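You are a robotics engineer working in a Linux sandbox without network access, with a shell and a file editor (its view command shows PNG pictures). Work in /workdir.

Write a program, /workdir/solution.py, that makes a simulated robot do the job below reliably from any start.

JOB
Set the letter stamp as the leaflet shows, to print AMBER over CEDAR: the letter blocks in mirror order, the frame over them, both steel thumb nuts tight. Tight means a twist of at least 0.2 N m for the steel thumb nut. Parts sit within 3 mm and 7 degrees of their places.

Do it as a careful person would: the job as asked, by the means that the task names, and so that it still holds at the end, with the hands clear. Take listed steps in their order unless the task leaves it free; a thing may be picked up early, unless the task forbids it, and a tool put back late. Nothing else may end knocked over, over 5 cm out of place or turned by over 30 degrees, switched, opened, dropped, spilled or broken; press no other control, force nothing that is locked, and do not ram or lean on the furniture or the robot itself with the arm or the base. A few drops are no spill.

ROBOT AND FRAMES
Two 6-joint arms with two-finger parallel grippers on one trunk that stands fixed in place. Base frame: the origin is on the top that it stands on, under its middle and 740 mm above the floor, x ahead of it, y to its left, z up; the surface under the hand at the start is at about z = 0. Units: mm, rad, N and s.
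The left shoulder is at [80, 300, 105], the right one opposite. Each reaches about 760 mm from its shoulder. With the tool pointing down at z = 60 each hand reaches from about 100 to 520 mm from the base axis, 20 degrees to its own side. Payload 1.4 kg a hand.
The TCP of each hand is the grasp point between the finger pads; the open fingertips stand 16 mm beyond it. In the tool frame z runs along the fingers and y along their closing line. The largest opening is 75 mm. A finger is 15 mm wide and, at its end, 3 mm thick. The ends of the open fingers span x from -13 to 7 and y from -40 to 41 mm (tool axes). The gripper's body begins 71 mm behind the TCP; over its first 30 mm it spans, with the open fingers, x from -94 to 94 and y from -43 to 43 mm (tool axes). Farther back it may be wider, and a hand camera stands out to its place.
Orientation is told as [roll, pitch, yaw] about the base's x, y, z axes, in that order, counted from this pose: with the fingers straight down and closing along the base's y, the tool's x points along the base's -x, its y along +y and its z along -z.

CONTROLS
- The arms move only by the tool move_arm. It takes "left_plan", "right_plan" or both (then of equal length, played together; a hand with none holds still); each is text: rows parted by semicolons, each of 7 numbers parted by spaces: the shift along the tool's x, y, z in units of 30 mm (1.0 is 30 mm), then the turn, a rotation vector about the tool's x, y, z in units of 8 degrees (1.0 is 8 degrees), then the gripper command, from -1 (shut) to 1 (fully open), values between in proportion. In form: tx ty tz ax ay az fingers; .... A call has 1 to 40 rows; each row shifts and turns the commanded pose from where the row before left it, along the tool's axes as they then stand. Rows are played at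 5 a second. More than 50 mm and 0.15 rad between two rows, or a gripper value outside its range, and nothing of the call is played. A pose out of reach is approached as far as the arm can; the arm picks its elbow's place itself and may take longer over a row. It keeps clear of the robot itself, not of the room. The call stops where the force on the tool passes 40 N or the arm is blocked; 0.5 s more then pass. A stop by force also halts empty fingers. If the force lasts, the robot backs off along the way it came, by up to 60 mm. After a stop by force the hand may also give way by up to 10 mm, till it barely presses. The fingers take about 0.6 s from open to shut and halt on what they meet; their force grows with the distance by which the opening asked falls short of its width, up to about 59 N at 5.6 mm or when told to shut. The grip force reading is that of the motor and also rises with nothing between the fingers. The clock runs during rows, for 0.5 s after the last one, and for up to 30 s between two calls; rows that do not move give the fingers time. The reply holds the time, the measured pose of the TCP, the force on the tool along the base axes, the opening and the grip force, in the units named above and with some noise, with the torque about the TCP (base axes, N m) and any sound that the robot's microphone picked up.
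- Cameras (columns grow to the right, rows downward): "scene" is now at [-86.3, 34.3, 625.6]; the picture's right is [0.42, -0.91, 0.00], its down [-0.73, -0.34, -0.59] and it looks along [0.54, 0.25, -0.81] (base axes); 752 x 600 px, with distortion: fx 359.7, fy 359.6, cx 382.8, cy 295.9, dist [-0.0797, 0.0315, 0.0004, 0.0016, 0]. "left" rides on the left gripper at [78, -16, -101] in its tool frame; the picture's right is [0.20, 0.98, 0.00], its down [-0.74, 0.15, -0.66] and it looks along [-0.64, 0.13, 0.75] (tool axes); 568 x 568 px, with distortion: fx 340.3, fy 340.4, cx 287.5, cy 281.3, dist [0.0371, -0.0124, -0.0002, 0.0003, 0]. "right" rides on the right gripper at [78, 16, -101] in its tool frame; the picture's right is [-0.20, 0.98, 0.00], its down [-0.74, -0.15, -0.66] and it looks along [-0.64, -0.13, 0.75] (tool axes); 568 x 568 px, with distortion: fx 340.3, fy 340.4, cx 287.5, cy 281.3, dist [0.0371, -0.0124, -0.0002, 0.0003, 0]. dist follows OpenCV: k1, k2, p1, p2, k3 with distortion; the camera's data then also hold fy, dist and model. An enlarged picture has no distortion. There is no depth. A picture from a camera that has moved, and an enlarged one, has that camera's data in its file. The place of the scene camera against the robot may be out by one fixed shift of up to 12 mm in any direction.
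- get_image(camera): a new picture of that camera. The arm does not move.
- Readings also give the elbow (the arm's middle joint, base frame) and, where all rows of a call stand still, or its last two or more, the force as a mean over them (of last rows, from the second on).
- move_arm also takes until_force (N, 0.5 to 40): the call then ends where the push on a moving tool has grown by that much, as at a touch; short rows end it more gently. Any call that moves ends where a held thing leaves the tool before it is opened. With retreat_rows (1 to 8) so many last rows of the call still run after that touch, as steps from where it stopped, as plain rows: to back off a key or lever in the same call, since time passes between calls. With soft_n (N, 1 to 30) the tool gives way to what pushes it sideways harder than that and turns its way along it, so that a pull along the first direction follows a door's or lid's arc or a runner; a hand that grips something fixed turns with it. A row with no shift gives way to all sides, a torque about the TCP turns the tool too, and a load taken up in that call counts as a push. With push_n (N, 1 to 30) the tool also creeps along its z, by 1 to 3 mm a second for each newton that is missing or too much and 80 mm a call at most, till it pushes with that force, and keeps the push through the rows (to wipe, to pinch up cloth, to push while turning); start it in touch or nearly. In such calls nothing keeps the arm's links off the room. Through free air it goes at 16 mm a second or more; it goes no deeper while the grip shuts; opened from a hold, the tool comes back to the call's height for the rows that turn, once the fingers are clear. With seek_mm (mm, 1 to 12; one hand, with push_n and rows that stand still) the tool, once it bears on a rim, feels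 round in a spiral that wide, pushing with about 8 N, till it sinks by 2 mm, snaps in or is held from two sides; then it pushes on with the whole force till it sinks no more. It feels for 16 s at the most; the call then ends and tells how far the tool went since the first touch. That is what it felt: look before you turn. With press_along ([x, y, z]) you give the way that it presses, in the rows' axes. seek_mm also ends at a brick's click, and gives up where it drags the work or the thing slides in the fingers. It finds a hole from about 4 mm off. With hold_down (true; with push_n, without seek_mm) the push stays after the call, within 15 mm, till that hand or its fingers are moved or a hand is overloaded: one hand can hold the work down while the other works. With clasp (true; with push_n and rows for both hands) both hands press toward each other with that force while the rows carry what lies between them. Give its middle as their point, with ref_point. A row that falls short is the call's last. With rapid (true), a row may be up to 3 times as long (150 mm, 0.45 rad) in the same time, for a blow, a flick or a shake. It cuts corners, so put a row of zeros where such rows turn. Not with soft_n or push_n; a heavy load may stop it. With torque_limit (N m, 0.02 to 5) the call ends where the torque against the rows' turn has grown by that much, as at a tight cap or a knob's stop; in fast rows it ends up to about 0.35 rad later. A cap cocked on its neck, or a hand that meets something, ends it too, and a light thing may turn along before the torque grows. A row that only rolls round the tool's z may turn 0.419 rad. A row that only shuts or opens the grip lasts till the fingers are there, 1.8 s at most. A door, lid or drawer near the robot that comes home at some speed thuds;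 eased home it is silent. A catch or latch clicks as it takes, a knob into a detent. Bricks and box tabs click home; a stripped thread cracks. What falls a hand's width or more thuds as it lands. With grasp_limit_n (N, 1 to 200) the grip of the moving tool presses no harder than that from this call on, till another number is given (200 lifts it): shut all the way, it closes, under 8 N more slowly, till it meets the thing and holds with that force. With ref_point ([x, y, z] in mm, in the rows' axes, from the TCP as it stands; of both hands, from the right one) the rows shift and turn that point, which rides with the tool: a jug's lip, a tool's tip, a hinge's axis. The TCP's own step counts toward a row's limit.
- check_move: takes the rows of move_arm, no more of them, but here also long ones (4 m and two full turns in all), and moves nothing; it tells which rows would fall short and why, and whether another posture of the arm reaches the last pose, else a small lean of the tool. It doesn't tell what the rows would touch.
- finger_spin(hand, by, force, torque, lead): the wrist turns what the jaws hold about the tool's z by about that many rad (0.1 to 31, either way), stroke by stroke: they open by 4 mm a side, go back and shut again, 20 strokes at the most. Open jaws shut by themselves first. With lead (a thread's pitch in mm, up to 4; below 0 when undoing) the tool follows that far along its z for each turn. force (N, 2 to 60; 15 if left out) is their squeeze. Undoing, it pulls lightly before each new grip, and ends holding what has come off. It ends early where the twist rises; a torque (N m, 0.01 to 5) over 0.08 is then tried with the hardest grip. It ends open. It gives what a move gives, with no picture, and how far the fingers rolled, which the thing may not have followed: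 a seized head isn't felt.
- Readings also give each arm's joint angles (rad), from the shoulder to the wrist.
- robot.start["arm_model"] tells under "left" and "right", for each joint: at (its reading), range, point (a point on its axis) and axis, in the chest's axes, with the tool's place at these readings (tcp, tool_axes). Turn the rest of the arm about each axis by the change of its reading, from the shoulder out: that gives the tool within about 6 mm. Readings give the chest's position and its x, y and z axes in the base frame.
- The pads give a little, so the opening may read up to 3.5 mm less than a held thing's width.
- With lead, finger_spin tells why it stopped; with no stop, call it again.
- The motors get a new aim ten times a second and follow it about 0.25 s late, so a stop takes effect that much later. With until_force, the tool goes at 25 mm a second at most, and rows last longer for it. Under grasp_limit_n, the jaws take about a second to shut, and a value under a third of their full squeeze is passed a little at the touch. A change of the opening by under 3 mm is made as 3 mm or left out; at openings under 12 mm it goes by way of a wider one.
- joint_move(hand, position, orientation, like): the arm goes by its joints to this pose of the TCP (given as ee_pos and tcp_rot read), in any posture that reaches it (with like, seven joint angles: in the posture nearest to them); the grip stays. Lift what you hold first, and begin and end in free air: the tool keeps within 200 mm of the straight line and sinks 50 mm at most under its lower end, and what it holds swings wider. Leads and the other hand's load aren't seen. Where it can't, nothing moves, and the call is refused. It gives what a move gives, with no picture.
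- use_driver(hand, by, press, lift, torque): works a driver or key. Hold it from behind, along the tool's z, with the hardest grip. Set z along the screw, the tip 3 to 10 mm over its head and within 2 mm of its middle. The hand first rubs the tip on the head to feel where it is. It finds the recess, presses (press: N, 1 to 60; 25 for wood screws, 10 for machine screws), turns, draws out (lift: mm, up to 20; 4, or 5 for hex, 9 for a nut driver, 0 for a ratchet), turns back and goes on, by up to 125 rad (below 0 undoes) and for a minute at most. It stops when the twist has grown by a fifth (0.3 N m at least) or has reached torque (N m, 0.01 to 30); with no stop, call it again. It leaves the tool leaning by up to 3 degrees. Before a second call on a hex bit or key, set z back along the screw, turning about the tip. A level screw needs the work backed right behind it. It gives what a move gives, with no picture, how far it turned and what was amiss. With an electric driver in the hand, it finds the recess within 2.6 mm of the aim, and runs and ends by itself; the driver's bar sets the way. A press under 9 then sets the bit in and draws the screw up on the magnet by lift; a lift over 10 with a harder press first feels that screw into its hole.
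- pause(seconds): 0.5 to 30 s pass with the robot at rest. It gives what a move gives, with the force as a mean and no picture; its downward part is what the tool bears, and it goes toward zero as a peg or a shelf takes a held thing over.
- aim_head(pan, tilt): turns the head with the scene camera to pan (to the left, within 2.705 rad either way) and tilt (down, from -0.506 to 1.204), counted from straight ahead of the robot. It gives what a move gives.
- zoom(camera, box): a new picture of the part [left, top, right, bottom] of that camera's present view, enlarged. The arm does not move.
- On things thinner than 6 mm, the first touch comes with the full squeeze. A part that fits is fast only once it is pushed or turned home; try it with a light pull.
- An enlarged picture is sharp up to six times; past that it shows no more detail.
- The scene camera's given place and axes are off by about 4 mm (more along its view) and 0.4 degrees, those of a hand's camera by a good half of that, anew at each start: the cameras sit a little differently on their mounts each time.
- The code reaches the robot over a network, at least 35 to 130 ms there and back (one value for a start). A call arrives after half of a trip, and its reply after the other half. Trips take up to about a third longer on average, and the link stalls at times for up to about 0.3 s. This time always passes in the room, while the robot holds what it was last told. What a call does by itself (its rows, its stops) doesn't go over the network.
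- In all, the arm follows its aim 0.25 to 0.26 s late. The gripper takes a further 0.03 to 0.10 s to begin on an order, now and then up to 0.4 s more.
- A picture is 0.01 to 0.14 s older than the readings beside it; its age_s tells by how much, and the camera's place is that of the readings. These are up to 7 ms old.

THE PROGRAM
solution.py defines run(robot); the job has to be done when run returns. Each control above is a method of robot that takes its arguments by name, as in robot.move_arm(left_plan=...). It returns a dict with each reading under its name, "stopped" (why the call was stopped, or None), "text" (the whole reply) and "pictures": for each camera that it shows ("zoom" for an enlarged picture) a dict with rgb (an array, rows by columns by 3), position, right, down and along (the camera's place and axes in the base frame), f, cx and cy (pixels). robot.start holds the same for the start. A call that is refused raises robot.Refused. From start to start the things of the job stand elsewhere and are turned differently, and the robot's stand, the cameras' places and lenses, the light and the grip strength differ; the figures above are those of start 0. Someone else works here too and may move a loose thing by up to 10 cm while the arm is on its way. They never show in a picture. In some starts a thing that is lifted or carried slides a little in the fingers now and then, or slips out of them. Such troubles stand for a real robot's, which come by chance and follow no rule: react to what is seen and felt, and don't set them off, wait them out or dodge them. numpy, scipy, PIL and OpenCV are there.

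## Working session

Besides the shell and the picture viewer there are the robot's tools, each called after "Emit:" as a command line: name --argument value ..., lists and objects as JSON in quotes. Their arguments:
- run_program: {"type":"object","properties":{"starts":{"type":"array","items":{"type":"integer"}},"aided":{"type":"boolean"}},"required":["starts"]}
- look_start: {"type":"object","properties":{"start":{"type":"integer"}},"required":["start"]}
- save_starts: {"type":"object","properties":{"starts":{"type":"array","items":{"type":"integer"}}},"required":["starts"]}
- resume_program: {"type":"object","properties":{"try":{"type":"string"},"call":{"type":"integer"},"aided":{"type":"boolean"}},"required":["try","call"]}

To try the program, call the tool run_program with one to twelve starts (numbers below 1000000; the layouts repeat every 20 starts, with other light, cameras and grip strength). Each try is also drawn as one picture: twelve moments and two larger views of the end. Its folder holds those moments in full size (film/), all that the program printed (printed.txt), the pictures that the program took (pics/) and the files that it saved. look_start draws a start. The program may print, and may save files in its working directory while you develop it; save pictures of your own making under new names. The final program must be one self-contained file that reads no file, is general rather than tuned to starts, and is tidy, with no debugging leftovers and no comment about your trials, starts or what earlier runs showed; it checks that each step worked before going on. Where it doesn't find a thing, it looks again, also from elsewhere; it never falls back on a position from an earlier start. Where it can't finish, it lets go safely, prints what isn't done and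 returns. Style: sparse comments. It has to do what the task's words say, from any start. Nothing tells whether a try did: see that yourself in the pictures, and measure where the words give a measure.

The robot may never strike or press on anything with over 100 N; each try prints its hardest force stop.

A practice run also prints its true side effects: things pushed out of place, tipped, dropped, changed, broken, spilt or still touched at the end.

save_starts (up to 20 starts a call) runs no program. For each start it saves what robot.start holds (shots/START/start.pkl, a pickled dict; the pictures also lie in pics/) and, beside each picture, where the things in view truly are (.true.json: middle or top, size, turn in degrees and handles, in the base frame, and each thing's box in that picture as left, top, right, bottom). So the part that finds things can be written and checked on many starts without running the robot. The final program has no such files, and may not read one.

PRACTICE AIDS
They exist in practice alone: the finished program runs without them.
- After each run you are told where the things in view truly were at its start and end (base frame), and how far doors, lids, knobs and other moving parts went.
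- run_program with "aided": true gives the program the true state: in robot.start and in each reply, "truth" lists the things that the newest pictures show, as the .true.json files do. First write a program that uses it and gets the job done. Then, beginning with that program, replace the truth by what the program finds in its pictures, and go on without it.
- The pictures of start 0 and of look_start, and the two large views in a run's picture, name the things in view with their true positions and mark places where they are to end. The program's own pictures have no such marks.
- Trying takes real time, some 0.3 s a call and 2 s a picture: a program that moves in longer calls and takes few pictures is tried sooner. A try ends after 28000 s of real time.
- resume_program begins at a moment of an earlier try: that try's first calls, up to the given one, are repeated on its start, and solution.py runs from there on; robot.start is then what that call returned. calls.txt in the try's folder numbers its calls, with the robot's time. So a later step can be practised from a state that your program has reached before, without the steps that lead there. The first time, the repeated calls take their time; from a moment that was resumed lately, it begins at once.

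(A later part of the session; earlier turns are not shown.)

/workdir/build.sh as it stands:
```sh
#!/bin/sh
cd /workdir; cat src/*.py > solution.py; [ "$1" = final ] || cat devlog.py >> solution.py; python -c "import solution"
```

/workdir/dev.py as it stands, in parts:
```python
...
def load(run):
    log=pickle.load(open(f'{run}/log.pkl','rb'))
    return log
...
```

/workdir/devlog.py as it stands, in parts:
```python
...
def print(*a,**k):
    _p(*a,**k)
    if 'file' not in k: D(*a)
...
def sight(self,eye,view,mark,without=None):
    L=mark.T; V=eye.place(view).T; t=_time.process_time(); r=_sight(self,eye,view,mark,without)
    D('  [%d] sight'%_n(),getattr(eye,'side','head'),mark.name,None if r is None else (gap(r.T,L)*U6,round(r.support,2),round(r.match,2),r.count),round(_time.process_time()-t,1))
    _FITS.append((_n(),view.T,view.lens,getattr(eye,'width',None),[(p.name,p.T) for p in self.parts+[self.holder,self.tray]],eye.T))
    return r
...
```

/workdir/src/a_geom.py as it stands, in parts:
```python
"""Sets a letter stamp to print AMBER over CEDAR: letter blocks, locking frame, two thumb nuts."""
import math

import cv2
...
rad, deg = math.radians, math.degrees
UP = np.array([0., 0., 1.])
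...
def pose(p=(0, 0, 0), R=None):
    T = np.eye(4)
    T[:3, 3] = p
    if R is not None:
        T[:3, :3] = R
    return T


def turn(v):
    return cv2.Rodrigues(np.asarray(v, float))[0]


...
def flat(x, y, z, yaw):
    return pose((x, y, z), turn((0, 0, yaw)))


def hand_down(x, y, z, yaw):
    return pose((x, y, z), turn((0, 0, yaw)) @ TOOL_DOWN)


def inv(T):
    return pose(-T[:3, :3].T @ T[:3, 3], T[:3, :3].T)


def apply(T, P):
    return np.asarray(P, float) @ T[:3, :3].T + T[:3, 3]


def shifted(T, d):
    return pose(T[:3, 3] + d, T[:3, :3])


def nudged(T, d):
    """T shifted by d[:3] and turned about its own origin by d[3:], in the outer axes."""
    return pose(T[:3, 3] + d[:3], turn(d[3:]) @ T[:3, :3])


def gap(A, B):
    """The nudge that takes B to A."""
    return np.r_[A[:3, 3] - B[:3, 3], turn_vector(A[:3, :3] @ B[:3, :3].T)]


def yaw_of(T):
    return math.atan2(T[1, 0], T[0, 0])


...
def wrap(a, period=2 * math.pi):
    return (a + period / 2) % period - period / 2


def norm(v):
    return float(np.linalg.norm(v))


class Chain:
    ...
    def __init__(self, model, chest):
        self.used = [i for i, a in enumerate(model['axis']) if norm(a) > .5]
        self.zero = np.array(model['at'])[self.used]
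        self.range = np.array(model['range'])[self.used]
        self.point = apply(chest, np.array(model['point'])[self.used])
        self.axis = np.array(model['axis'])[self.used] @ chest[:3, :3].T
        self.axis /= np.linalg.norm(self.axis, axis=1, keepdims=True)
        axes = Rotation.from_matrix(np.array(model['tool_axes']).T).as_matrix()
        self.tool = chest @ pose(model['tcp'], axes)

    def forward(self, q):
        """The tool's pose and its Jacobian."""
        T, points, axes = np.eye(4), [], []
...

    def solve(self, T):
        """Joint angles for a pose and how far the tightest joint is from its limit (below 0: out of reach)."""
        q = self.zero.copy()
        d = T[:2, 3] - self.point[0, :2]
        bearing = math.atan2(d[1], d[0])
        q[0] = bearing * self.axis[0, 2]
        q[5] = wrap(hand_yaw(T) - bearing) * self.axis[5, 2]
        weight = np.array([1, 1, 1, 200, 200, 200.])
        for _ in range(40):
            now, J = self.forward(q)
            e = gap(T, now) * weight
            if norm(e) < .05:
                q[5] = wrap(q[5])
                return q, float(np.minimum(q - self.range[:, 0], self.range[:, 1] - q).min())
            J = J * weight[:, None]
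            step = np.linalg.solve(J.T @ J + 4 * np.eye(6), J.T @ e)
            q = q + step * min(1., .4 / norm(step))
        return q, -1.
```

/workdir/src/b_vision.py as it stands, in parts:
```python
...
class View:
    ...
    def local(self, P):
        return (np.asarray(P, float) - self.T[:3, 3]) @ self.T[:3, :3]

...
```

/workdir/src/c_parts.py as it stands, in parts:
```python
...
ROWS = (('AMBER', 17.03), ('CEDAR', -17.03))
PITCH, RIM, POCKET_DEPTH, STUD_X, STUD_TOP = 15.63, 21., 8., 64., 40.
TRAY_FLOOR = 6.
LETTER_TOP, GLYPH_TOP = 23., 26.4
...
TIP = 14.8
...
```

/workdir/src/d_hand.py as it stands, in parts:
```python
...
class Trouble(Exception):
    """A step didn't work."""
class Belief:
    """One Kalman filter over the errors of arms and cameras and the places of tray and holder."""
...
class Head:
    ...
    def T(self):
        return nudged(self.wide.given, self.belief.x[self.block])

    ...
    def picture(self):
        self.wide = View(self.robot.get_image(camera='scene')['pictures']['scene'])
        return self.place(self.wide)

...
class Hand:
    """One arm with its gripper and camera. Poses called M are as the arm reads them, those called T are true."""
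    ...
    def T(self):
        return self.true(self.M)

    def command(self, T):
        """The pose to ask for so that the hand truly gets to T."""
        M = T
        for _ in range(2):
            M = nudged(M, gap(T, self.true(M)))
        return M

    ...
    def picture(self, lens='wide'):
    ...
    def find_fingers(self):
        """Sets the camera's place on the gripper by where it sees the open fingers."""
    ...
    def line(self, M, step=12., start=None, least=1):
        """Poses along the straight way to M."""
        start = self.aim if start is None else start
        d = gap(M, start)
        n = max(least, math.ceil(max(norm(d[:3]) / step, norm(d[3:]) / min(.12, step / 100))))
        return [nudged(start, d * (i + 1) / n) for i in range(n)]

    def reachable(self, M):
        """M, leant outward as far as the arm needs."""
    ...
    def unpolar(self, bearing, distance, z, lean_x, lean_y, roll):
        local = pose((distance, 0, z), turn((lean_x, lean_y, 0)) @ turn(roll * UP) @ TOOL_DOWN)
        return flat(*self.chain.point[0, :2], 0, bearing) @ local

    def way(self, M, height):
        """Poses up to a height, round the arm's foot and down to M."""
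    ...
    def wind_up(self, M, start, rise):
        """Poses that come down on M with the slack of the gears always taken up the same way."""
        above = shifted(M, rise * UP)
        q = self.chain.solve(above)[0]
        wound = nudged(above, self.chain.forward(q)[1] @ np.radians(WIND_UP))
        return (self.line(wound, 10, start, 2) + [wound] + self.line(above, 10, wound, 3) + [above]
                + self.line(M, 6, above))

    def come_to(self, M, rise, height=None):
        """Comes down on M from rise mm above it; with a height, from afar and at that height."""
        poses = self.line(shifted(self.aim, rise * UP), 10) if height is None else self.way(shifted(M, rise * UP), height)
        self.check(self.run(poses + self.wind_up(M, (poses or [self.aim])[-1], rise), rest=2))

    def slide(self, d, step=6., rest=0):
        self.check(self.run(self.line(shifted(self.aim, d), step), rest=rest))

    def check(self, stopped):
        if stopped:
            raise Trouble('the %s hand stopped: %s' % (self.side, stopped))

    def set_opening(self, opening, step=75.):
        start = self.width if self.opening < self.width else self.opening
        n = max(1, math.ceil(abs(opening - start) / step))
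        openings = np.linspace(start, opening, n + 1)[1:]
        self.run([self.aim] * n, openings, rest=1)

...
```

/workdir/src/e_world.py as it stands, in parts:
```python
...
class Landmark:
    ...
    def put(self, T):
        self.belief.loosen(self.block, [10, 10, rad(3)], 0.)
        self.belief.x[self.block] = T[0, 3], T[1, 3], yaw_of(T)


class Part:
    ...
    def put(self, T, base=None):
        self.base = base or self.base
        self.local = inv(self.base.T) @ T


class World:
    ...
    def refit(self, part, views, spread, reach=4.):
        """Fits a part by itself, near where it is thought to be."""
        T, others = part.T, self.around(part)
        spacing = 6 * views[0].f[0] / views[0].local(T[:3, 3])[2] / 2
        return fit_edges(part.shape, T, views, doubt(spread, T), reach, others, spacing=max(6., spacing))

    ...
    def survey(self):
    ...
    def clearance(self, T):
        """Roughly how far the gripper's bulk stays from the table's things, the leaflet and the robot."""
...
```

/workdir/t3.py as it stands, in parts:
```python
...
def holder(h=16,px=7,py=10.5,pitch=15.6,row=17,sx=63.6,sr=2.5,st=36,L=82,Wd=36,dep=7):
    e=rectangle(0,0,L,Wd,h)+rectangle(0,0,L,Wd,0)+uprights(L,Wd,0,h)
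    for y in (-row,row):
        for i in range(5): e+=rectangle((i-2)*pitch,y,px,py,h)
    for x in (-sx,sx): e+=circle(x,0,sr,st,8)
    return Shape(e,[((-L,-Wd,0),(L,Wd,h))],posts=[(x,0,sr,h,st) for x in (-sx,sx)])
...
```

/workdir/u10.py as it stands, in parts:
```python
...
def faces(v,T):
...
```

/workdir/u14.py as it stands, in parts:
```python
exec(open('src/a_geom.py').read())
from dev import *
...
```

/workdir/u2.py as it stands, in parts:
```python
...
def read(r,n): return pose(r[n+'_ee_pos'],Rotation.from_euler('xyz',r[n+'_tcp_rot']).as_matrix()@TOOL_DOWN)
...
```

View /tmp/a.png

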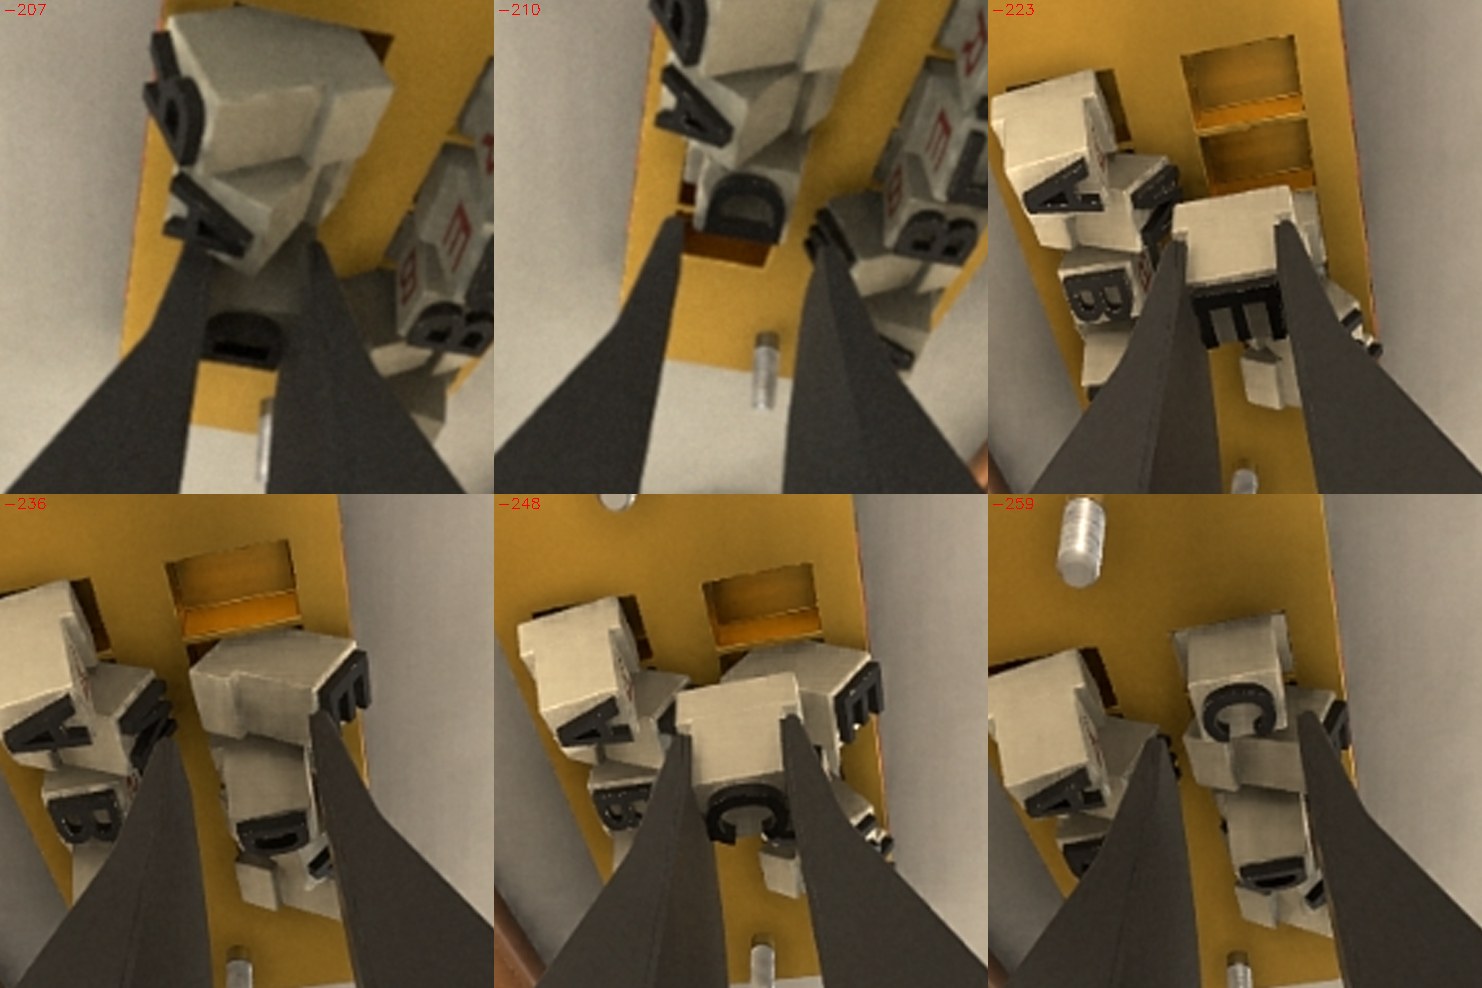

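```bash
cd /workdir; python - <<'E'
s=open('src/a_geom.py').read()
a=s.index("    def solve(self, T):")
s=s[:a]+'''    def solve(self, T):
        """Joint angles for a pose, elbow up, and how far the tightest joint is from its limit (below 0: too far)."""
        pitch_axis, yaw_axis, roll_axis = self.axis[[1, 4, 5]]
        ahead = np.array([pitch_axis[1], -pitch_axis[0], 0])
        wrist = apply(T, self.wrist) - self.point[0]
        bearing = wrap(math.atan2(wrist[1], wrist[0]) - math.atan2(ahead[1], ahead[0]))
        R = turn(-bearing * UP) @ T[:3, :3] @ self.tool[:3, :3].T
        yaw = math.asin(np.clip(pitch_axis @ roll_axis, -1, 1)) - math.asin(np.clip(pitch_axis @ R @ roll_axis, -1, 1))
        yawed = turn(yaw_axis * yaw)

        def planar(v):
            return complex(v @ ahead, -v[2])

        pitch = cmath.phase(planar(R @ roll_axis) / planar(yawed @ roll_axis))
        roll = (turn(pitch_axis * pitch) @ yawed).T @ R @ yaw_axis
        roll = math.atan2(roll @ self.across, roll @ yaw_axis)
        upper, fore = planar(self.point[2] - self.point[1]), planar(self.point[3] - self.point[2])
        reach = (complex(math.hypot(wrist[0], wrist[1]), -wrist[2]) - planar(self.point[1] - self.point[0])
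                 - planar(apply(self.tool, self.wrist) - self.point[3]) * cmath.exp(1j * pitch))
        bend = (abs(reach) ** 2 - abs(upper) ** 2 - abs(fore) ** 2) / (2 * abs(upper) * abs(fore))
        elbow = math.acos(np.clip(bend, -1, 1)) - cmath.phase(fore / upper)
        shoulder = cmath.phase(reach / (upper + fore * cmath.exp(1j * elbow)))
        q = self.zero + (bearing * self.axis[0, 2], shoulder, elbow, pitch - shoulder - elbow, yaw, roll)
        return q, float(min(np.minimum(q - self.range[:, 0], self.range[:, 1] - q).min(), 3 * (.97 - abs(bend))))
'''
s=s.replace('''        self.tool = chest @ pose(model['tcp'], axes)
''','''        self.tool = chest @ pose(model['tcp'], axes)
        self.across = np.cross(self.axis[5], self.axis[4])
        self.wrist = apply(inv(self.tool), self.point[5] + self.axis[5] * ((self.point[4] - self.point[5]) @ self.axis[5]))
''').replace("import math\n","import cmath\nimport math\n")
open('src/a_geom.py','w').write(s)
E
cat > u15.py <<'E'
exec(''.join(open(f'src/{f}.py').read() for f in ('a_geom','b_vision','c_parts','d_hand')))
from dev import *
import time
for s in (0,7):
  st=pickle.load(open(f'shots/{s}/start.pkl','rb'))
  class R: start=st
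  for n in ('left','right'):
    h=Hand(R,Belief(),n); c=h.chain; err=[]; t=0
    for k in range(300):
        q=c.zero+np.random.uniform(-1,1,6)*[1.2,.5,.6,.5,.7,2]; T=c.forward(q)[0]
        t0=time.time(); q2,m=c.solve(T); t+=time.time()-t0
        err.append(np.abs(np.r_[q2-q,gap(c.forward(q2)[0],T)]))
    print(np.max(err,0),t/300)
E
python u15.py
```

```text
[0.   0.   0.   0.   0.   0.   0.02 0.02 0.   0.   0.   0.  ] 0.0001282501220703125
[0.   0.   0.   0.   0.   0.   0.03 0.03 0.01 0.   0.   0.  ] 0.0001262545585632324
[0.   0.   0.   0.   0.   0.   0.02 0.02 0.02 0.   0.   0.  ] 0.00012585878372192382
[0.   0.   0.   0.   0.   0.   0.03 0.03 0.02 0.   0.   0.  ] 0.00012442191441853841
```

```bash
cd /workdir; cat > src/f_job.py <<'E'


# ---------------------------------------------------------------- the job

CARRY = 84.
SINK = 5.5
LEANS = (0, -7, 7, -14, 14, -21, 21)


def grip_on(height, yaw, lean, offset=0.):
    """The tool's pose in a part's axes, with the fingertips at that height."""
    return hand_down(0, 0, height, rad(yaw)) @ pose(R=turn((0, rad(lean), 0))) @ pose((offset, 0, -TIP))


def letter_grips(yaws=(0, 180), neighbours=()):
    """Grips on a letter block with their costs; the fingers have to pass its neighbours on the sides given."""
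    profile = np.concatenate([np.linspace((7.3, 0, TIP), (7.9, 0, -14), 30), np.linspace((-5.7, 0, TIP), (-26.5, 0, -14), 30)])
    grips = []
    for yaw, lean, offset in itertools.product(yaws, LEANS, (1.2, 3.5, -.5) if neighbours else (1.2,)):
        grip = grip_on(LETTER_TOP - 9.5, yaw, lean, offset)
        cost = (lean / 12) ** 2 + abs(offset - 1.2) / 8
        P = apply(grip, profile)
        for side in neighbours:
            reach = (side * P[P[:, 2] < LETTER_TOP - POCKET_DEPTH + SINK, 0]).max()
            cost += 2 * max(0., reach - (PITCH - 7.3)) ** 2 + 2 * (side * grip[0, 0] > 0)
        grips.append((cost, grip))
    return sorted(grips, key=lambda g: g[0])


class Job:
    def __init__(self, robot):
        self.robot, self.world = robot, World(robot)
        self.holder, self.tray = self.world.holder, self.world.tray
        self.hand = None

    def park(self, hand):
        outward = math.copysign(1, hand.chain.point[0, 1])
        hand.check(hand.run(hand.way(hand.reachable(hand.unpolar(outward * rad(15), 200, 165, 0, -.1, 0)), 165)))

    def use(self, hand):
        if self.hand not in (None, hand):
            self.park(self.hand)
        fresh, self.hand = self.hand is not hand, hand
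        return fresh

    def strain(self, hand, T, rise=26.):
        """The cost of working at T: high near the joints' limits and near other things."""
        if hand.chain.solve(T)[1] < -.1:
            return math.inf
        M = hand.command(T)
        margin = min(hand.chain.solve(shifted(M, z * UP))[1] for z in (-3, rise))
        if margin < .045:
            return math.inf
        return (max(0., .2 - margin) / .08) ** 2 + (max(0., 20 - self.world.clearance(T)) / 7) ** 2

    def leg(self, start, goal, grips, last):
        """The cheapest (cost, hand, grip) to take a part from one pose to another."""
        best = (math.inf, None, None)
        for hand, (cost, grip) in itertools.product(self.world.hands, grips):
            cost += 3. * (last not in (None, hand))
            for T in (start, goal):
                cost += self.strain(hand, T @ grip) if cost < best[0] else 0
            best = min(best, (cost, hand, grip), key=lambda b: b[0])
        return best

    def plan(self, part, goal, neighbours):
        """The next leg for a letter block: (cost, hand, grip, stop). With a stop, it is first turned on the tray."""
        grips = letter_grips(neighbours=neighbours)
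        best = self.leg(part.T, goal, grips, self.hand) + (None,)
        for angle in (-90, 90, -120, 120, -60, 60, -150, 150) if best[0] > 10 else ():
            stop = part.T @ flat(0, 0, 0, rad(angle))
            first = self.leg(part.T, stop, letter_grips((0, 90, 180, 270)), self.hand)
            if first[0] + 9 < best[0]:
                cost = first[0] + 9 + self.leg(stop, goal, grips, first[1])[0]
                best = min(best, (cost, first[1], first[2], stop), key=lambda b: b[0])
        return best

    def look(self, mark, lens='wide', without=None):
        view = self.hand.picture(lens)
        if not self.world.sight(self.hand, view, mark, without):
            raise Trouble('the %s is not where it was' % mark.name)
        return view

    def arrive(self, hand, T, mark, opening):
        """Brings the empty hand over T; a hand that is new here first looks from higher up."""
        if self.use(hand):
            high = hand.reachable(shifted(hand.command(T), (100 - T[2, 3]) * UP))
            hand.check(hand.run(hand.way(high, 165) + hand.wind_up(high, high, 0), rest=2))
            self.look(mark)
        hand.opening = opening
        hand.come_to(hand.command(T), 7, CARRY - 10)

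    def settle(self, goal, rise, tolerance):
        """Corrects the hand's pose till it is at goal(), which takes a fresh look each time."""
        hand = self.hand
        for attempt in range(4):
            miss = gap(goal(), hand.T)
            if norm(miss[:2]) < tolerance and abs(miss[5]) < rad(tolerance) and norm(miss[3:5]) < rad(1.5) or attempt == 3:
                return miss
            hand.come_to(nudged(hand.aim, miss), rise)

    def take(self, hand, part, grip, width):
        rise = 19.
        self.arrive(hand, shifted(part.T @ grip, rise * UP), self.tray, width + 12)

        def goal():
            view = self.look(self.tray, without=part)
            fit = self.world.refit(part, [view], (2, 2, .02, 1e-4, 1e-4, .1))
            if fit.support < .5:
                raise Trouble('%s is not where it was' % part.name)
            part.put(fit.T)
            return shifted(part.T @ grip, rise * UP)

        miss = self.settle(goal, 6, 1.5)
        hand.slide((0, 0, miss[2] - rise), rest=1)
        if not hand.grip(width):
            raise Trouble('%s was not gripped' % part.name)
        self.look(self.tray, without=part)
        part.put(part.T, hand)
        self.square(part)

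    def square(self, part):
        """The pads have centred the part between them and turned it to their faces."""
        R = part.local[:3, :3]
        face = R[:, np.argmax(abs(R[1]))]
        part.local = pose(part.local[:3, 3] * (1, 0, 1), turn(np.cross(face, (0, np.sign(face[1]), 0))) @ R)

    def in_hand(self, part, view):
        """Measures how the part sits between the fingers."""
        fit = self.world.refit(part, [view], (.8, .3, .8, .01, .02, .008), 3)
        if fit.support < .5:
            raise Trouble('%s is not in the hand' % part.name)
        part.put(fit.T)

    def turn_on_tray(self, part, stop):
        hand = self.hand
        stop = inv(self.tray.T) @ stop

        def goal():
            return shifted(self.tray.T @ stop, 5 * UP) @ inv(part.local)

        hand.come_to(hand.command(goal()), 3, 0)
        self.in_hand(part, self.look(self.tray))
        hand.check(hand.run(hand.line(nudged(hand.aim, gap(goal(), hand.T) * (0, 0, 1, 1, 1, 0) - (0, 0, 5.5, 0, 0, 0)), 2), rest=1))
        part.put(flat(*part.T[:2, 3], TRAY_FLOOR, yaw_of(part.T)), self.tray)
        hand.set_opening(hand.width + 10, 4)
        hand.slide(22 * UP)

    def insert(self, part, pocket):
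        """Puts the held letter into its pocket; the fingers open only when it is seen to be in."""
        hand = self.hand

        def at(height):
            return shifted(self.holder.T @ pocket, (POCKET_DEPTH + height) * UP) @ inv(part.local)

        def goal(height):
            self.in_hand(part, self.look(self.holder, 'close'))
            return at(height)

        hand.slide(10 * UP, 4)
        hand.come_to(hand.command(at(23)), 6, CARRY + 4)
        self.look(self.holder)
        hand.come_to(nudged(hand.aim, gap(goal(3), hand.T)), 20, 0)
        for attempt in range(6):
            miss = self.settle(lambda: goal(3), 20, .6)
            hover = hand.aim
            hand.slide((0, 0, miss[2] - 3 - SINK), 1.5, rest=1)
            after = gap(goal(0), hand.T)
            R = self.holder.T[:3, :3].T
            print('   try', attempt, R @ miss[:3], miss[3:] * 57, '->', R @ after[:3], after[3:] * 57, hand.reply[hand.side + '_wrist_force'])
            if after[2] > 2.5:
                break
            hand.come_to(nudged(hover, after * (1, 1, 0, 0, 0, 0) + miss * (0, 0, 1, 1, 1, 1)), 20, 0)
        else:
            raise Trouble('%s does not go into its pocket' % part.name)
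        hand.set_opening(21)
        hand.slide(24 * UP, 5, rest=2)
        part.base, part.local = self.holder, pocket
        view = self.look(self.holder, 'close', without=part)
        fit = self.world.refit(part, [view], (.5, .5, 3, .02, .02, .03))
        print(part.name, 'set', gap(fit.T, part.T) * (1, 1, 1, 57, 57, 57), fit.support)

    def set_letter(self, name, pocket, neighbours):
        while True:
            goal = self.holder.T @ pocket
            (cost, hand, grip, stop), part = min(((self.plan(p, goal, neighbours), p) for p in self.world.parts
                                                  if p.name == name and not p.done), key=lambda c: c[0][0])
            print(name, round(cost, 1), hand and hand.side, stop is not None)
            self.take(hand, part, grip, 15 if abs(grip[1, 1]) > .5 else 13)
            if stop is None:
                break
            self.turn_on_tray(part, stop)
        self.insert(part, pocket)
        part.done = True

    def set_row(self, word, y):
        pockets = [(name, flat((i - 2) * PITCH, y, RIM - POCKET_DEPTH, 0)) for i, name in enumerate(word[::-1])]
        middle = self.holder.T @ pockets[2][1]
        costs = {side: min(self.plan(p, middle, (side,))[0] for p in self.world.parts if p.name == word[2] and not p.done)
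                 for side in (-1, 1)}
        side = min(costs, key=costs.get)
        for i, (name, pocket) in enumerate(pockets[::-side]):
            self.set_letter(name, pocket, (side,) if i else ())

    def run(self):
        for hand in self.world.hands:
            self.park(hand)
            hand.find_fingers()
        self.world.survey()
        for word, y in ROWS:
            self.set_row(word, y)
        self.park(self.hand)


def run(robot):
    try:
        Job(robot).run()
    except Trouble as trouble:
        print('Not done:', trouble)
E
sed -i 's/^import cmath$/import cmath\nimport itertools/' src/a_geom.py; ./build.sh
```

```text
(no output)
```

Emit:
run_program --starts '[16,13,14,7]'

```text
start 16: the program ran to its end; ended at 415 s after 230 calls; force stops 0; side effects: none; picture: runs/011_start16/film.png
truly, at the start (base frame, mm): brass letter holder middle [255.0, 16.0, 21.0], turned -94.0 degrees; letter a middle [413.0, 141.0, 19.0], turned -91.0 degrees; letter a middle [413.0, 99.0, 19.0], turned -91.0 degrees; letter b middle [412.0, 57.0, 19.0], turned -91.0 degrees; letter c middle [411.0, 15.0, 19.0], turned -91.0 degrees; letter d middle [411.0, -27.0, 19.0], turned -91.0 degrees; letter e middle [410.0, -69.0, 19.0], turned -91.0 degrees; letter e middle [409.0, -111.0, 19.0], turned -91.0 degrees; letter m middle [368.0, 58.0, 19.0], turned -91.0 degrees; letter r middle [367.0, -26.0, 19.0], turned -91.0 degrees; letter r middle [366.0, -68.0, 19.0], turned -91.0 degrees; locking frame middle [470.0, 74.0, 21.0], turned -91.0 degrees; steel thumb nut middle [468.0, -44.0, 14.0], turned 89.0 degrees; steel thumb nut middle [467.0, -102.0, 14.0], turned 89.0 degrees; mould pipe middle [433.0, -225.0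, 50.0], turned -90.0 degrees; mould pipe middle [343.0, -225.0, 50.0], turned -90.0 degrees
truly, at the end (base frame, mm): brass letter holder middle [255.0, 16.0, 21.0], turned -94.0 degrees; letter a middle [270.0, -16.0, 25.0], turned -94.0 degrees; letter a middle [239.0, 33.0, 25.0], turned -94.0 degrees; letter b middle [272.0, 15.0, 25.0], turned -94.0 degrees; letter c middle [235.0, -14.0, 25.0], turned -94.0 degrees; letter d middle [237.0, 17.0, 25.0], turned -95.0 degrees; letter e middle [273.0, 31.0, 25.0], turned -94.0 degrees; letter e middle [237.0, 2.0, 25.0], turned -96.0 degrees; letter m middle [270.0, 0.0, 25.0], turned -94.0 degrees; letter r middle [274.0, 46.0, 25.0], turned -94.0 degrees; letter r middle [240.0, 49.0, 25.0], turned -94.0 degrees; locking frame middle [470.0, 74.0, 21.0], turned -91.0 degrees; steel thumb nut middle [468.0, -44.0, 14.0], turned 89.0 degrees; steel thumb nut middle [467.0, -102.0, 14.0], turned 89.0 degrees; cross divider middle [262.0, 390.0, 29.0], turned -90.0 degrees; cross divider middle [228.0, 390.0, 29.0], turned -90.0 degrees
A 0.1 left False
   try 0 [ 0.24  0.05 -1.61] [-0.01  0.02 -0.02] -> [0.87 0.02 5.49] [-0.23 -0.14 -0.07] [-1.6, 1.3, 0.5]
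A set [ 0.25 -0.06 -0.56  0.    0.65  0.32] 0.8763574635709102
M 0.3 left False
   try 0 [-0.66 -0.99 -0.84] [-0.07  0.06  0.01] -> [0.71 0.08 5.9 ] [-0.1  -0.13 -0.01] [-0.4, -0.8, 1.2]
M set [0.03 0.02 0.29 0.27 0.2  0.38] 0.9526673287632381
B 0.3 left False
   try 0 [ 0.11 -0.09 -1.39] [-0.15 -0.06  0.11] -> [0.31 0.04 5.53] [-0.22 -0.24  0.08] [-0.4, -1.0, 1.8]
B set [ 0.09 -0.05  0.65  0.46  0.14 -0.28] 0.8884588934508519
E 3.1 left False
   try 0 [ 0.08  0.12 -0.92] [-0.22 -0.32  0.01] -> [0.6  0.08 5.76] [-0.43 -0.32  0.01] [-1.4, -0.1, 0.9]
E set [ 0.02  0.01  1.27  0.46 -0.96 -0.8 ] 0.8159407038005979
R 0.3 left False
   try 0 [-0.19  0.21 -0.67] [-0.36 -0.22 -0.1 ] -> [0.09 0.48 6.84] [-0.66 -0.2  -0.11] [-0.2, 0.2, 2.0]
R set [-0.15  0.01  0.68  0.57 -0.62  0.59] 0.8869871792102342
C 0.3 left False
   try 0 [ 0.12  0.53 -0.79] [-0.01 -0.   -0.03] -> [0.67 0.3  5.94] [-0.35  0.03  0.04] [0.3, -0.3, 1.7]
C set [ 0.07 -0.06 -0.28  0.04  0.61 -0.05] 0.9304152584979881
E 5.3 right False
   try 0 [ 0.73 -0.09 -0.13] [-0.14  0.    0.15] -> [-0.39 -0.06  4.41] [-0.46 -0.07  0.13] [-1.1, 0.1, 1.1]
E set [-0.02 -0.03  0.42  0.18 -0.16 -0.27] 0.9553969520847279
D 2.6 right False
   try 0 [ 0.2  -0.47 -0.2 ] [ 0.14  0.26 -0.09] -> [0.01 0.17 6.03] [ 0.65 -0.05 -0.12] [0.4, 0.9, 0.0]
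D set [-0.23 -0.01 -0.12  0.07 -0.15  0.25] 0.9457751731002974
A 3.4 left False
   try 0 [-0.95 -0.55  0.7 ] [0.06 0.03 0.08] -> [-1.01 -0.64 -0.44] [0.26 0.18 0.04] [-0.4, -2.5, 17.5]
   try 1 [-0.91  0.05  0.04] [ 0.12  0.21 -0.18] -> [-0.1   0.14  5.45] [ 0.02  0.22 -0.25] [-0.6, 0.1, 0.2]
A set [-0.12 -0.02  0.47 -0.18 -0.04 -0.04] 0.9361009632948758
R 2.0 left False
   try 0 [-0.54  0.16  0.12] [-0.34  0.19  0.14] -> [-0.03  0.13  4.81] [-0.55  0.16  0.11] [-0.4, -0.2, 0.7]
R set [ 0.17 -0.06 -0.22 -0.    0.15  0.23] 0.858687806922244
calls 231 pics 104

start 13: the program ran to its end; ended at 164 s after 74 calls; force stops 0; side effects: type m1 is still touched; picture: runs/011_start13/film.png
truly, at the start (base frame, mm): brass letter holder middle [259.0, 16.0, 21.0], turned 88.0 degrees; letter a middle [392.0, 103.0, 19.0], turned -89.0 degrees; letter a middle [393.0, 61.0, 19.0], turned -89.0 degrees; letter b middle [393.0, 19.0, 19.0], turned -89.0 degrees; letter c middle [394.0, -23.0, 19.0], turned -89.0 degrees; letter d middle [395.0, -65.0, 19.0], turned -89.0 degrees; letter e middle [396.0, -107.0, 19.0], turned -89.0 degrees; letter e middle [397.0, -149.0, 19.0], turned -89.0 degrees; letter m middle [350.0, 18.0, 19.0], turned -89.0 degrees; letter r middle [351.0, -66.0, 19.0], turned -89.0 degrees; letter r middle [352.0, -108.0, 19.0], turned -89.0 degrees; locking frame middle [451.0, 38.0, 21.0], turned -89.0 degrees; steel thumb nut middle [454.0, -80.0, 14.0], turned 91.0 degrees; steel thumb nut middle [455.0, -138.0, 14.0], turned 91.0 degrees; mould pipe middle [433.0, -325.0, 50.0], turned -90.0 degrees; long divider middle [398.0, 290.0, 29.0], turned -90.0 degrees
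truly, at the end (base frame, mm): brass letter holder middle [259.0, 16.0, 21.0], turned 88.0 degrees; letter a middle [392.0, 103.0, 19.0], turned -89.0 degrees; letter a middle [244.0, 48.0, 25.0], turned 88.0 degrees; letter b middle [393.0, 19.0, 19.0], turned -89.0 degrees; letter c middle [394.0, -23.0, 19.0], turned -89.0 degrees; letter d middle [395.0, -65.0, 19.0], turned -89.0 degrees; letter e middle [396.0, -107.0, 19.0], turned -89.0 degrees; letter e middle [397.0, -149.0, 19.0], turned -89.0 degrees; letter m middle [245.0, 24.0, 36.0], turned 88.0 degrees; letter r middle [351.0, -66.0, 19.0], turned -89.0 degrees; letter r middle [352.0, -108.0, 19.0], turned -89.0 degrees; locking frame middle [451.0, 38.0, 21.0], turned -89.0 degrees; steel thumb nut middle [454.0, -80.0, 14.0], turned 91.0 degrees; steel thumb nut middle [455.0, -138.0, 14.0], turned 91.0 degrees; letter l middle [349.0, 60.0, 19.0], turned -89.0 degrees; letter p middle [350.0, -24.0, 19.0], turned -89.0 degrees
A 9.1 left True
A 0.2 left False
   try 0 [ 0.26 -0.06 -0.31] [-0.51 -0.02  0.05] -> [ 0.39 -0.02  5.1 ] [-0.95 -0.16 -0.06] [0.3, -0.1, 1.1]
A set [ 0.13 -0.11  0.03  0.04  0.7  -0.64] 0.9063867990362833
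M 12.3 left True
M 3.3 right False
Not done: M is not in the hand
calls 75 pics 31

start 14: the program ran to its end; ended at 408 s after 220 calls; force stops 0; side effects: none; picture: runs/011_start14/film.png
truly, at the start (base frame, mm): brass letter holder middle [203.0, -4.0, 21.0], turned -36.0 degrees; letter a middle [387.0, 183.0, 19.0], turned -89.0 degrees; letter a middle [389.0, 141.0, 19.0], turned -89.0 degrees; letter b middle [390.0, 99.0, 19.0], turned -89.0 degrees; letter c middle [391.0, 57.0, 19.0], turned -89.0 degrees; letter d middle [392.0, 15.0, 19.0], turned -89.0 degrees; letter e middle [393.0, -27.0, 19.0], turned -89.0 degrees; letter e middle [394.0, -69.0, 19.0], turned -89.0 degrees; letter m middle [346.0, 98.0, 19.0], turned -89.0 degrees; letter r middle [348.0, 14.0, 19.0], turned -89.0 degrees; letter r middle [349.0, -28.0, 19.0], turned -89.0 degrees; locking frame middle [447.0, 118.0, 21.0], turned -89.0 degrees; steel thumb nut middle [450.0, 0.0, 14.0], turned 91.0 degrees; steel thumb nut middle [452.0, -58.0, 14.0], turned 91.0 degrees; mould pipe middle [433.0, -225.0, 50.0], turned -90.0 degrees; mould pipe middle [343.0, -225.0, 50.0], turned -90.0 degrees
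truly, at the end (base frame, mm): brass letter holder middle [203.0, -4.0, 21.0], turned -36.0 degrees; letter a middle [238.0, -9.0, 25.0], turned -35.0 degrees; letter a middle [180.0, -9.0, 25.0], turned -35.0 degrees; letter b middle [213.0, 10.0, 25.0], turned -35.0 degrees; letter c middle [219.0, -36.0, 25.0], turned -35.0 degrees; letter d middle [193.0, -18.0, 25.0], turned -36.0 degrees; letter e middle [200.0, 18.0, 25.0], turned -35.0 degrees; letter e middle [206.0, -28.0, 25.0], turned -35.0 degrees; letter m middle [226.0, 0.0, 25.0], turned -35.0 degrees; letter r middle [187.0, 28.0, 25.0], turned -36.0 degrees; letter r middle [168.0, 0.0, 25.0], turned -36.0 degrees; locking frame middle [447.0, 118.0, 21.0], turned -89.0 degrees; steel thumb nut middle [450.0, 0.0, 14.0], turned 91.0 degrees; steel thumb nut middle [452.0, -58.0, 14.0], turned 91.0 degrees; cross divider middle [262.0, 390.0, 29.0], turned -90.0 degrees; cross divider middle [228.0, 390.0, 29.0], turned -90.0 degrees
A 0.1 left False
   try 0 [-0.49 -0.25  0.29] [-0.17 -0.34  0.06] -> [-0.14 -0.01  5.33] [-0.24 -0.39  0.02] [-1.0, 1.0, 0.5]
A set [-0.16 -0.14  0.06  0.23 -0.4   0.15] 0.928839675199134
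M 0.3 left False
   try 0 [0.07 0.71 0.33] [ 0.07 -0.11 -0.09] -> [0.12 0.27 5.47] [-0.01 -0.1  -0.1 ] [-0.2, -0.1, 0.7]
M set [-0.05  0.09  0.54  0.09 -0.22  0.26] 0.9054535668831577
B 0.3 left False
   try 0 [ 1.26 -0.25 -1.22] [-0.08 -0.16 -0.22] -> [ 0.4  -0.17  7.31] [-0.03 -0.23 -0.18] [1.1, -0.7, 0.5]
B set [ 0.02  0.24  0.09 -0.16 -0.21  0.28] 0.958786949100547
E 4.1 left False
   try 0 [-0.04 -0.4  -1.17] [-0.35 -0.58  0.05] -> [ 0.76 -0.11  5.29] [-0.43 -0.71  0.17] [-0.5, 0.0, 0.8]
E set [-0.15 -0.26  0.47  0.46 -0.28  0.36] 0.9711788422117834
R 1.1 left False
   try 0 [ 0.33 -0.22 -0.64] [-0.24 -0.33  0.04] -> [ 0.41 -0.17  6.79] [-0.16 -0.45  0.01] [0.2, -0.1, 1.5]
R set [ 0.01  0.31 -0.14 -0.32 -0.09 -0.01] 0.9187228203819671
C 0.2 left False
   try 0 [-0.04 -0.27 -1.39] [-0.01  0.23 -0.09] -> [ 0.16 -0.03  5.45] [-0.06  0.12 -0.16] [1.0, -1.7, 1.0]
C set [ 0.01  0.2   0.04 -0.18 -0.02 -0.09] 0.936159361003247
E 5.1 left False
   try 0 [-0.53 -0.02 -0.24] [ 0.08  0.03 -0.15] -> [-0.75 -0.19  5.75] [-0.07 -0.32 -0.16] [0.3, -1.2, 1.4]
E set [-0.15 -0.28 -0.05  0.25 -0.22  0.64] 0.966080377267376
D 0.3 left False
   try 0 [-0.5   0.07  1.01] [-0.35 -0.14 -0.13] -> [-0.03  0.07  4.71] [-0.5  -0.45 -0.07] [-0.3, 0.5, 0.6]
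D set [-0.13 -0.05 -0.38 -0.12  0.09  0.01] 0.9411541964577688
A 0.4 left False
   try 0 [ 0.24 -1.04 -0.39] [-0.06 -0.05  0.03] -> [ 0.14 -0.27  5.32] [ 0.14 -0.16  0.02] [-0.6, -0.1, 2.3]
A set [-0.12 -0.18 -0.03 -0.14  0.01  0.88] 0.9091425165156978
R 1.5 left False
   try 0 [ 0.56 -0.77 -0.51] [-0.44 -0.65 -0.34] -> [-0.34 -0.14  4.91] [-0.27 -0.7  -0.32] [-0.6, -0.1, 1.2]
R set [ 0.12  0.17  0.49 -0.02  0.04  0.01] 0.9268278084253577
calls 221 pics 100

start 7: the program ran to its end; ended at 271 s after 136 calls; force stops 0; side effects: type a2 is still touched; picture: runs/011_start7/film.png
truly, at the start (base frame, mm): brass letter holder middle [200.0, 49.0, 21.0], turned 5.0 degrees; letter a middle [386.0, 133.0, 19.0], turned -86.0 degrees; letter a middle [389.0, 91.0, 19.0], turned -86.0 degrees; letter b middle [392.0, 49.0, 19.0], turned -86.0 degrees; letter c middle [395.0, 7.0, 19.0], turned -86.0 degrees; letter d middle [398.0, -34.0, 19.0], turned -86.0 degrees; letter e middle [400.0, -76.0, 19.0], turned -86.0 degrees; letter e middle [403.0, -118.0, 19.0], turned -86.0 degrees; letter m middle [348.0, 46.0, 19.0], turned -86.0 degrees; letter r middle [354.0, -38.0, 19.0], turned -86.0 degrees; letter r middle [357.0, -79.0, 19.0], turned -86.0 degrees; locking frame middle [448.0, 71.0, 21.0], turned -86.0 degrees; steel thumb nut middle [456.0, -46.0, 14.0], turned 94.0 degrees; steel thumb nut middle [461.0, -104.0, 14.0], turned 94.0 degrees; mould pipe middle [433.0, -225.0, 50.0], turned -90.0 degrees; mould pipe middle [343.0, -225.0, 50.0], turned -90.0 degrees
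truly, at the end (base frame, mm): brass letter holder middle [200.0, 49.0, 21.0], turned 5.0 degrees; letter a middle [170.0, 29.0, 25.0], turned -176.0 degrees; letter a middle [216.0, 66.0, 60.0], turned -176.0 degrees; letter b middle [202.0, 32.0, 25.0], turned -175.0 degrees; letter d middle [398.0, -34.0, 19.0], turned -86.0 degrees; letter e middle [217.0, 33.0, 25.0], turned -176.0 degrees; letter e middle [403.0, -118.0, 19.0], turned -86.0 degrees; letter m middle [187.0, 30.0, 25.0], turned -174.0 degrees; letter r middle [233.0, 35.0, 25.0], turned -175.0 degrees; letter r middle [230.0, 68.0, 25.0], turned -175.0 degrees; locking frame middle [448.0, 71.0, 21.0], turned -86.0 degrees; steel thumb nut middle [456.0, -46.0, 14.0], turned 94.0 degrees; steel thumb nut middle [461.0, -104.0, 14.0], turned 94.0 degrees; cross divider middle [262.0, 390.0, 29.0], turned -90.0 degrees; cross divider middle [228.0, 390.0, 29.0], turned -90.0 degrees; cross divider middle [296.0, 390.0, 29.0], turned -90.0 degrees
A 0.1 left False
   try 0 [0.33 0.47 0.44] [-0.28  0.46 -0.07] -> [0.38 0.42 5.49] [-0.31  0.45 -0.08] [-0.5, 1.4, -0.1]
A set [-0.12 -0.13  0.23 -0.12 -0.04  0.24] 0.868493364119613
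M 0.3 left False
   try 0 [-0.15  0.21 -0.2 ] [-0.02  0.32 -0.02] -> [ 0.01 -0.01  4.69] [0.02 0.45 0.02] [1.0, 0.3, -0.2]
M set [-0.13 -0.04  1.89  0.21 -0.04  0.41] 0.9304486179327117
B 0.3 left False
   try 0 [-0.39  0.28 -0.06] [-0.33 -0.14  0.36] -> [0.04 0.46 5.46] [-0.26 -0.06  0.35] [0.4, -0.2, 0.6]
B set [-0.1   0.31  0.37  0.09  0.18  0.67] 0.8127079464908364
E 5.6 right False
   try 0 [0.23 0.   0.19] [ 0.35  0.15 -0.24] -> [0.01 0.19 5.4 ] [ 0.36  0.17 -0.24] [-0.2, 0.4, 1.6]
E set [-0.04 -0.1   1.51 -0.61 -0.32  0.15] 0.8901691696169534
R 2.2 right False
   try 0 [0.23 0.15 2.11] [-0.04 -0.12 -0.24] -> [0.14 0.21 5.87] [ 0.07 -0.19 -0.21] [0.5, 1.7, 1.8]
R set [-0.18  0.17  1.13 -0.46 -0.45 -0.5 ] 0.8506238593808503
R 0.1 right False
   try 0 [-0.05 -0.13 -2.09] [0.04 0.74 0.13] -> [0.58 0.03 5.42] [ 0.09 -0.29  0.13] [-0.4, 0.4, 1.3]
R set [ 0.05  0.21  2.57 -0.45  0.72  0.01] 0.8662109041757707
A 3.1 right False
Not done: A is not in the hand
calls 137 pics 61
```

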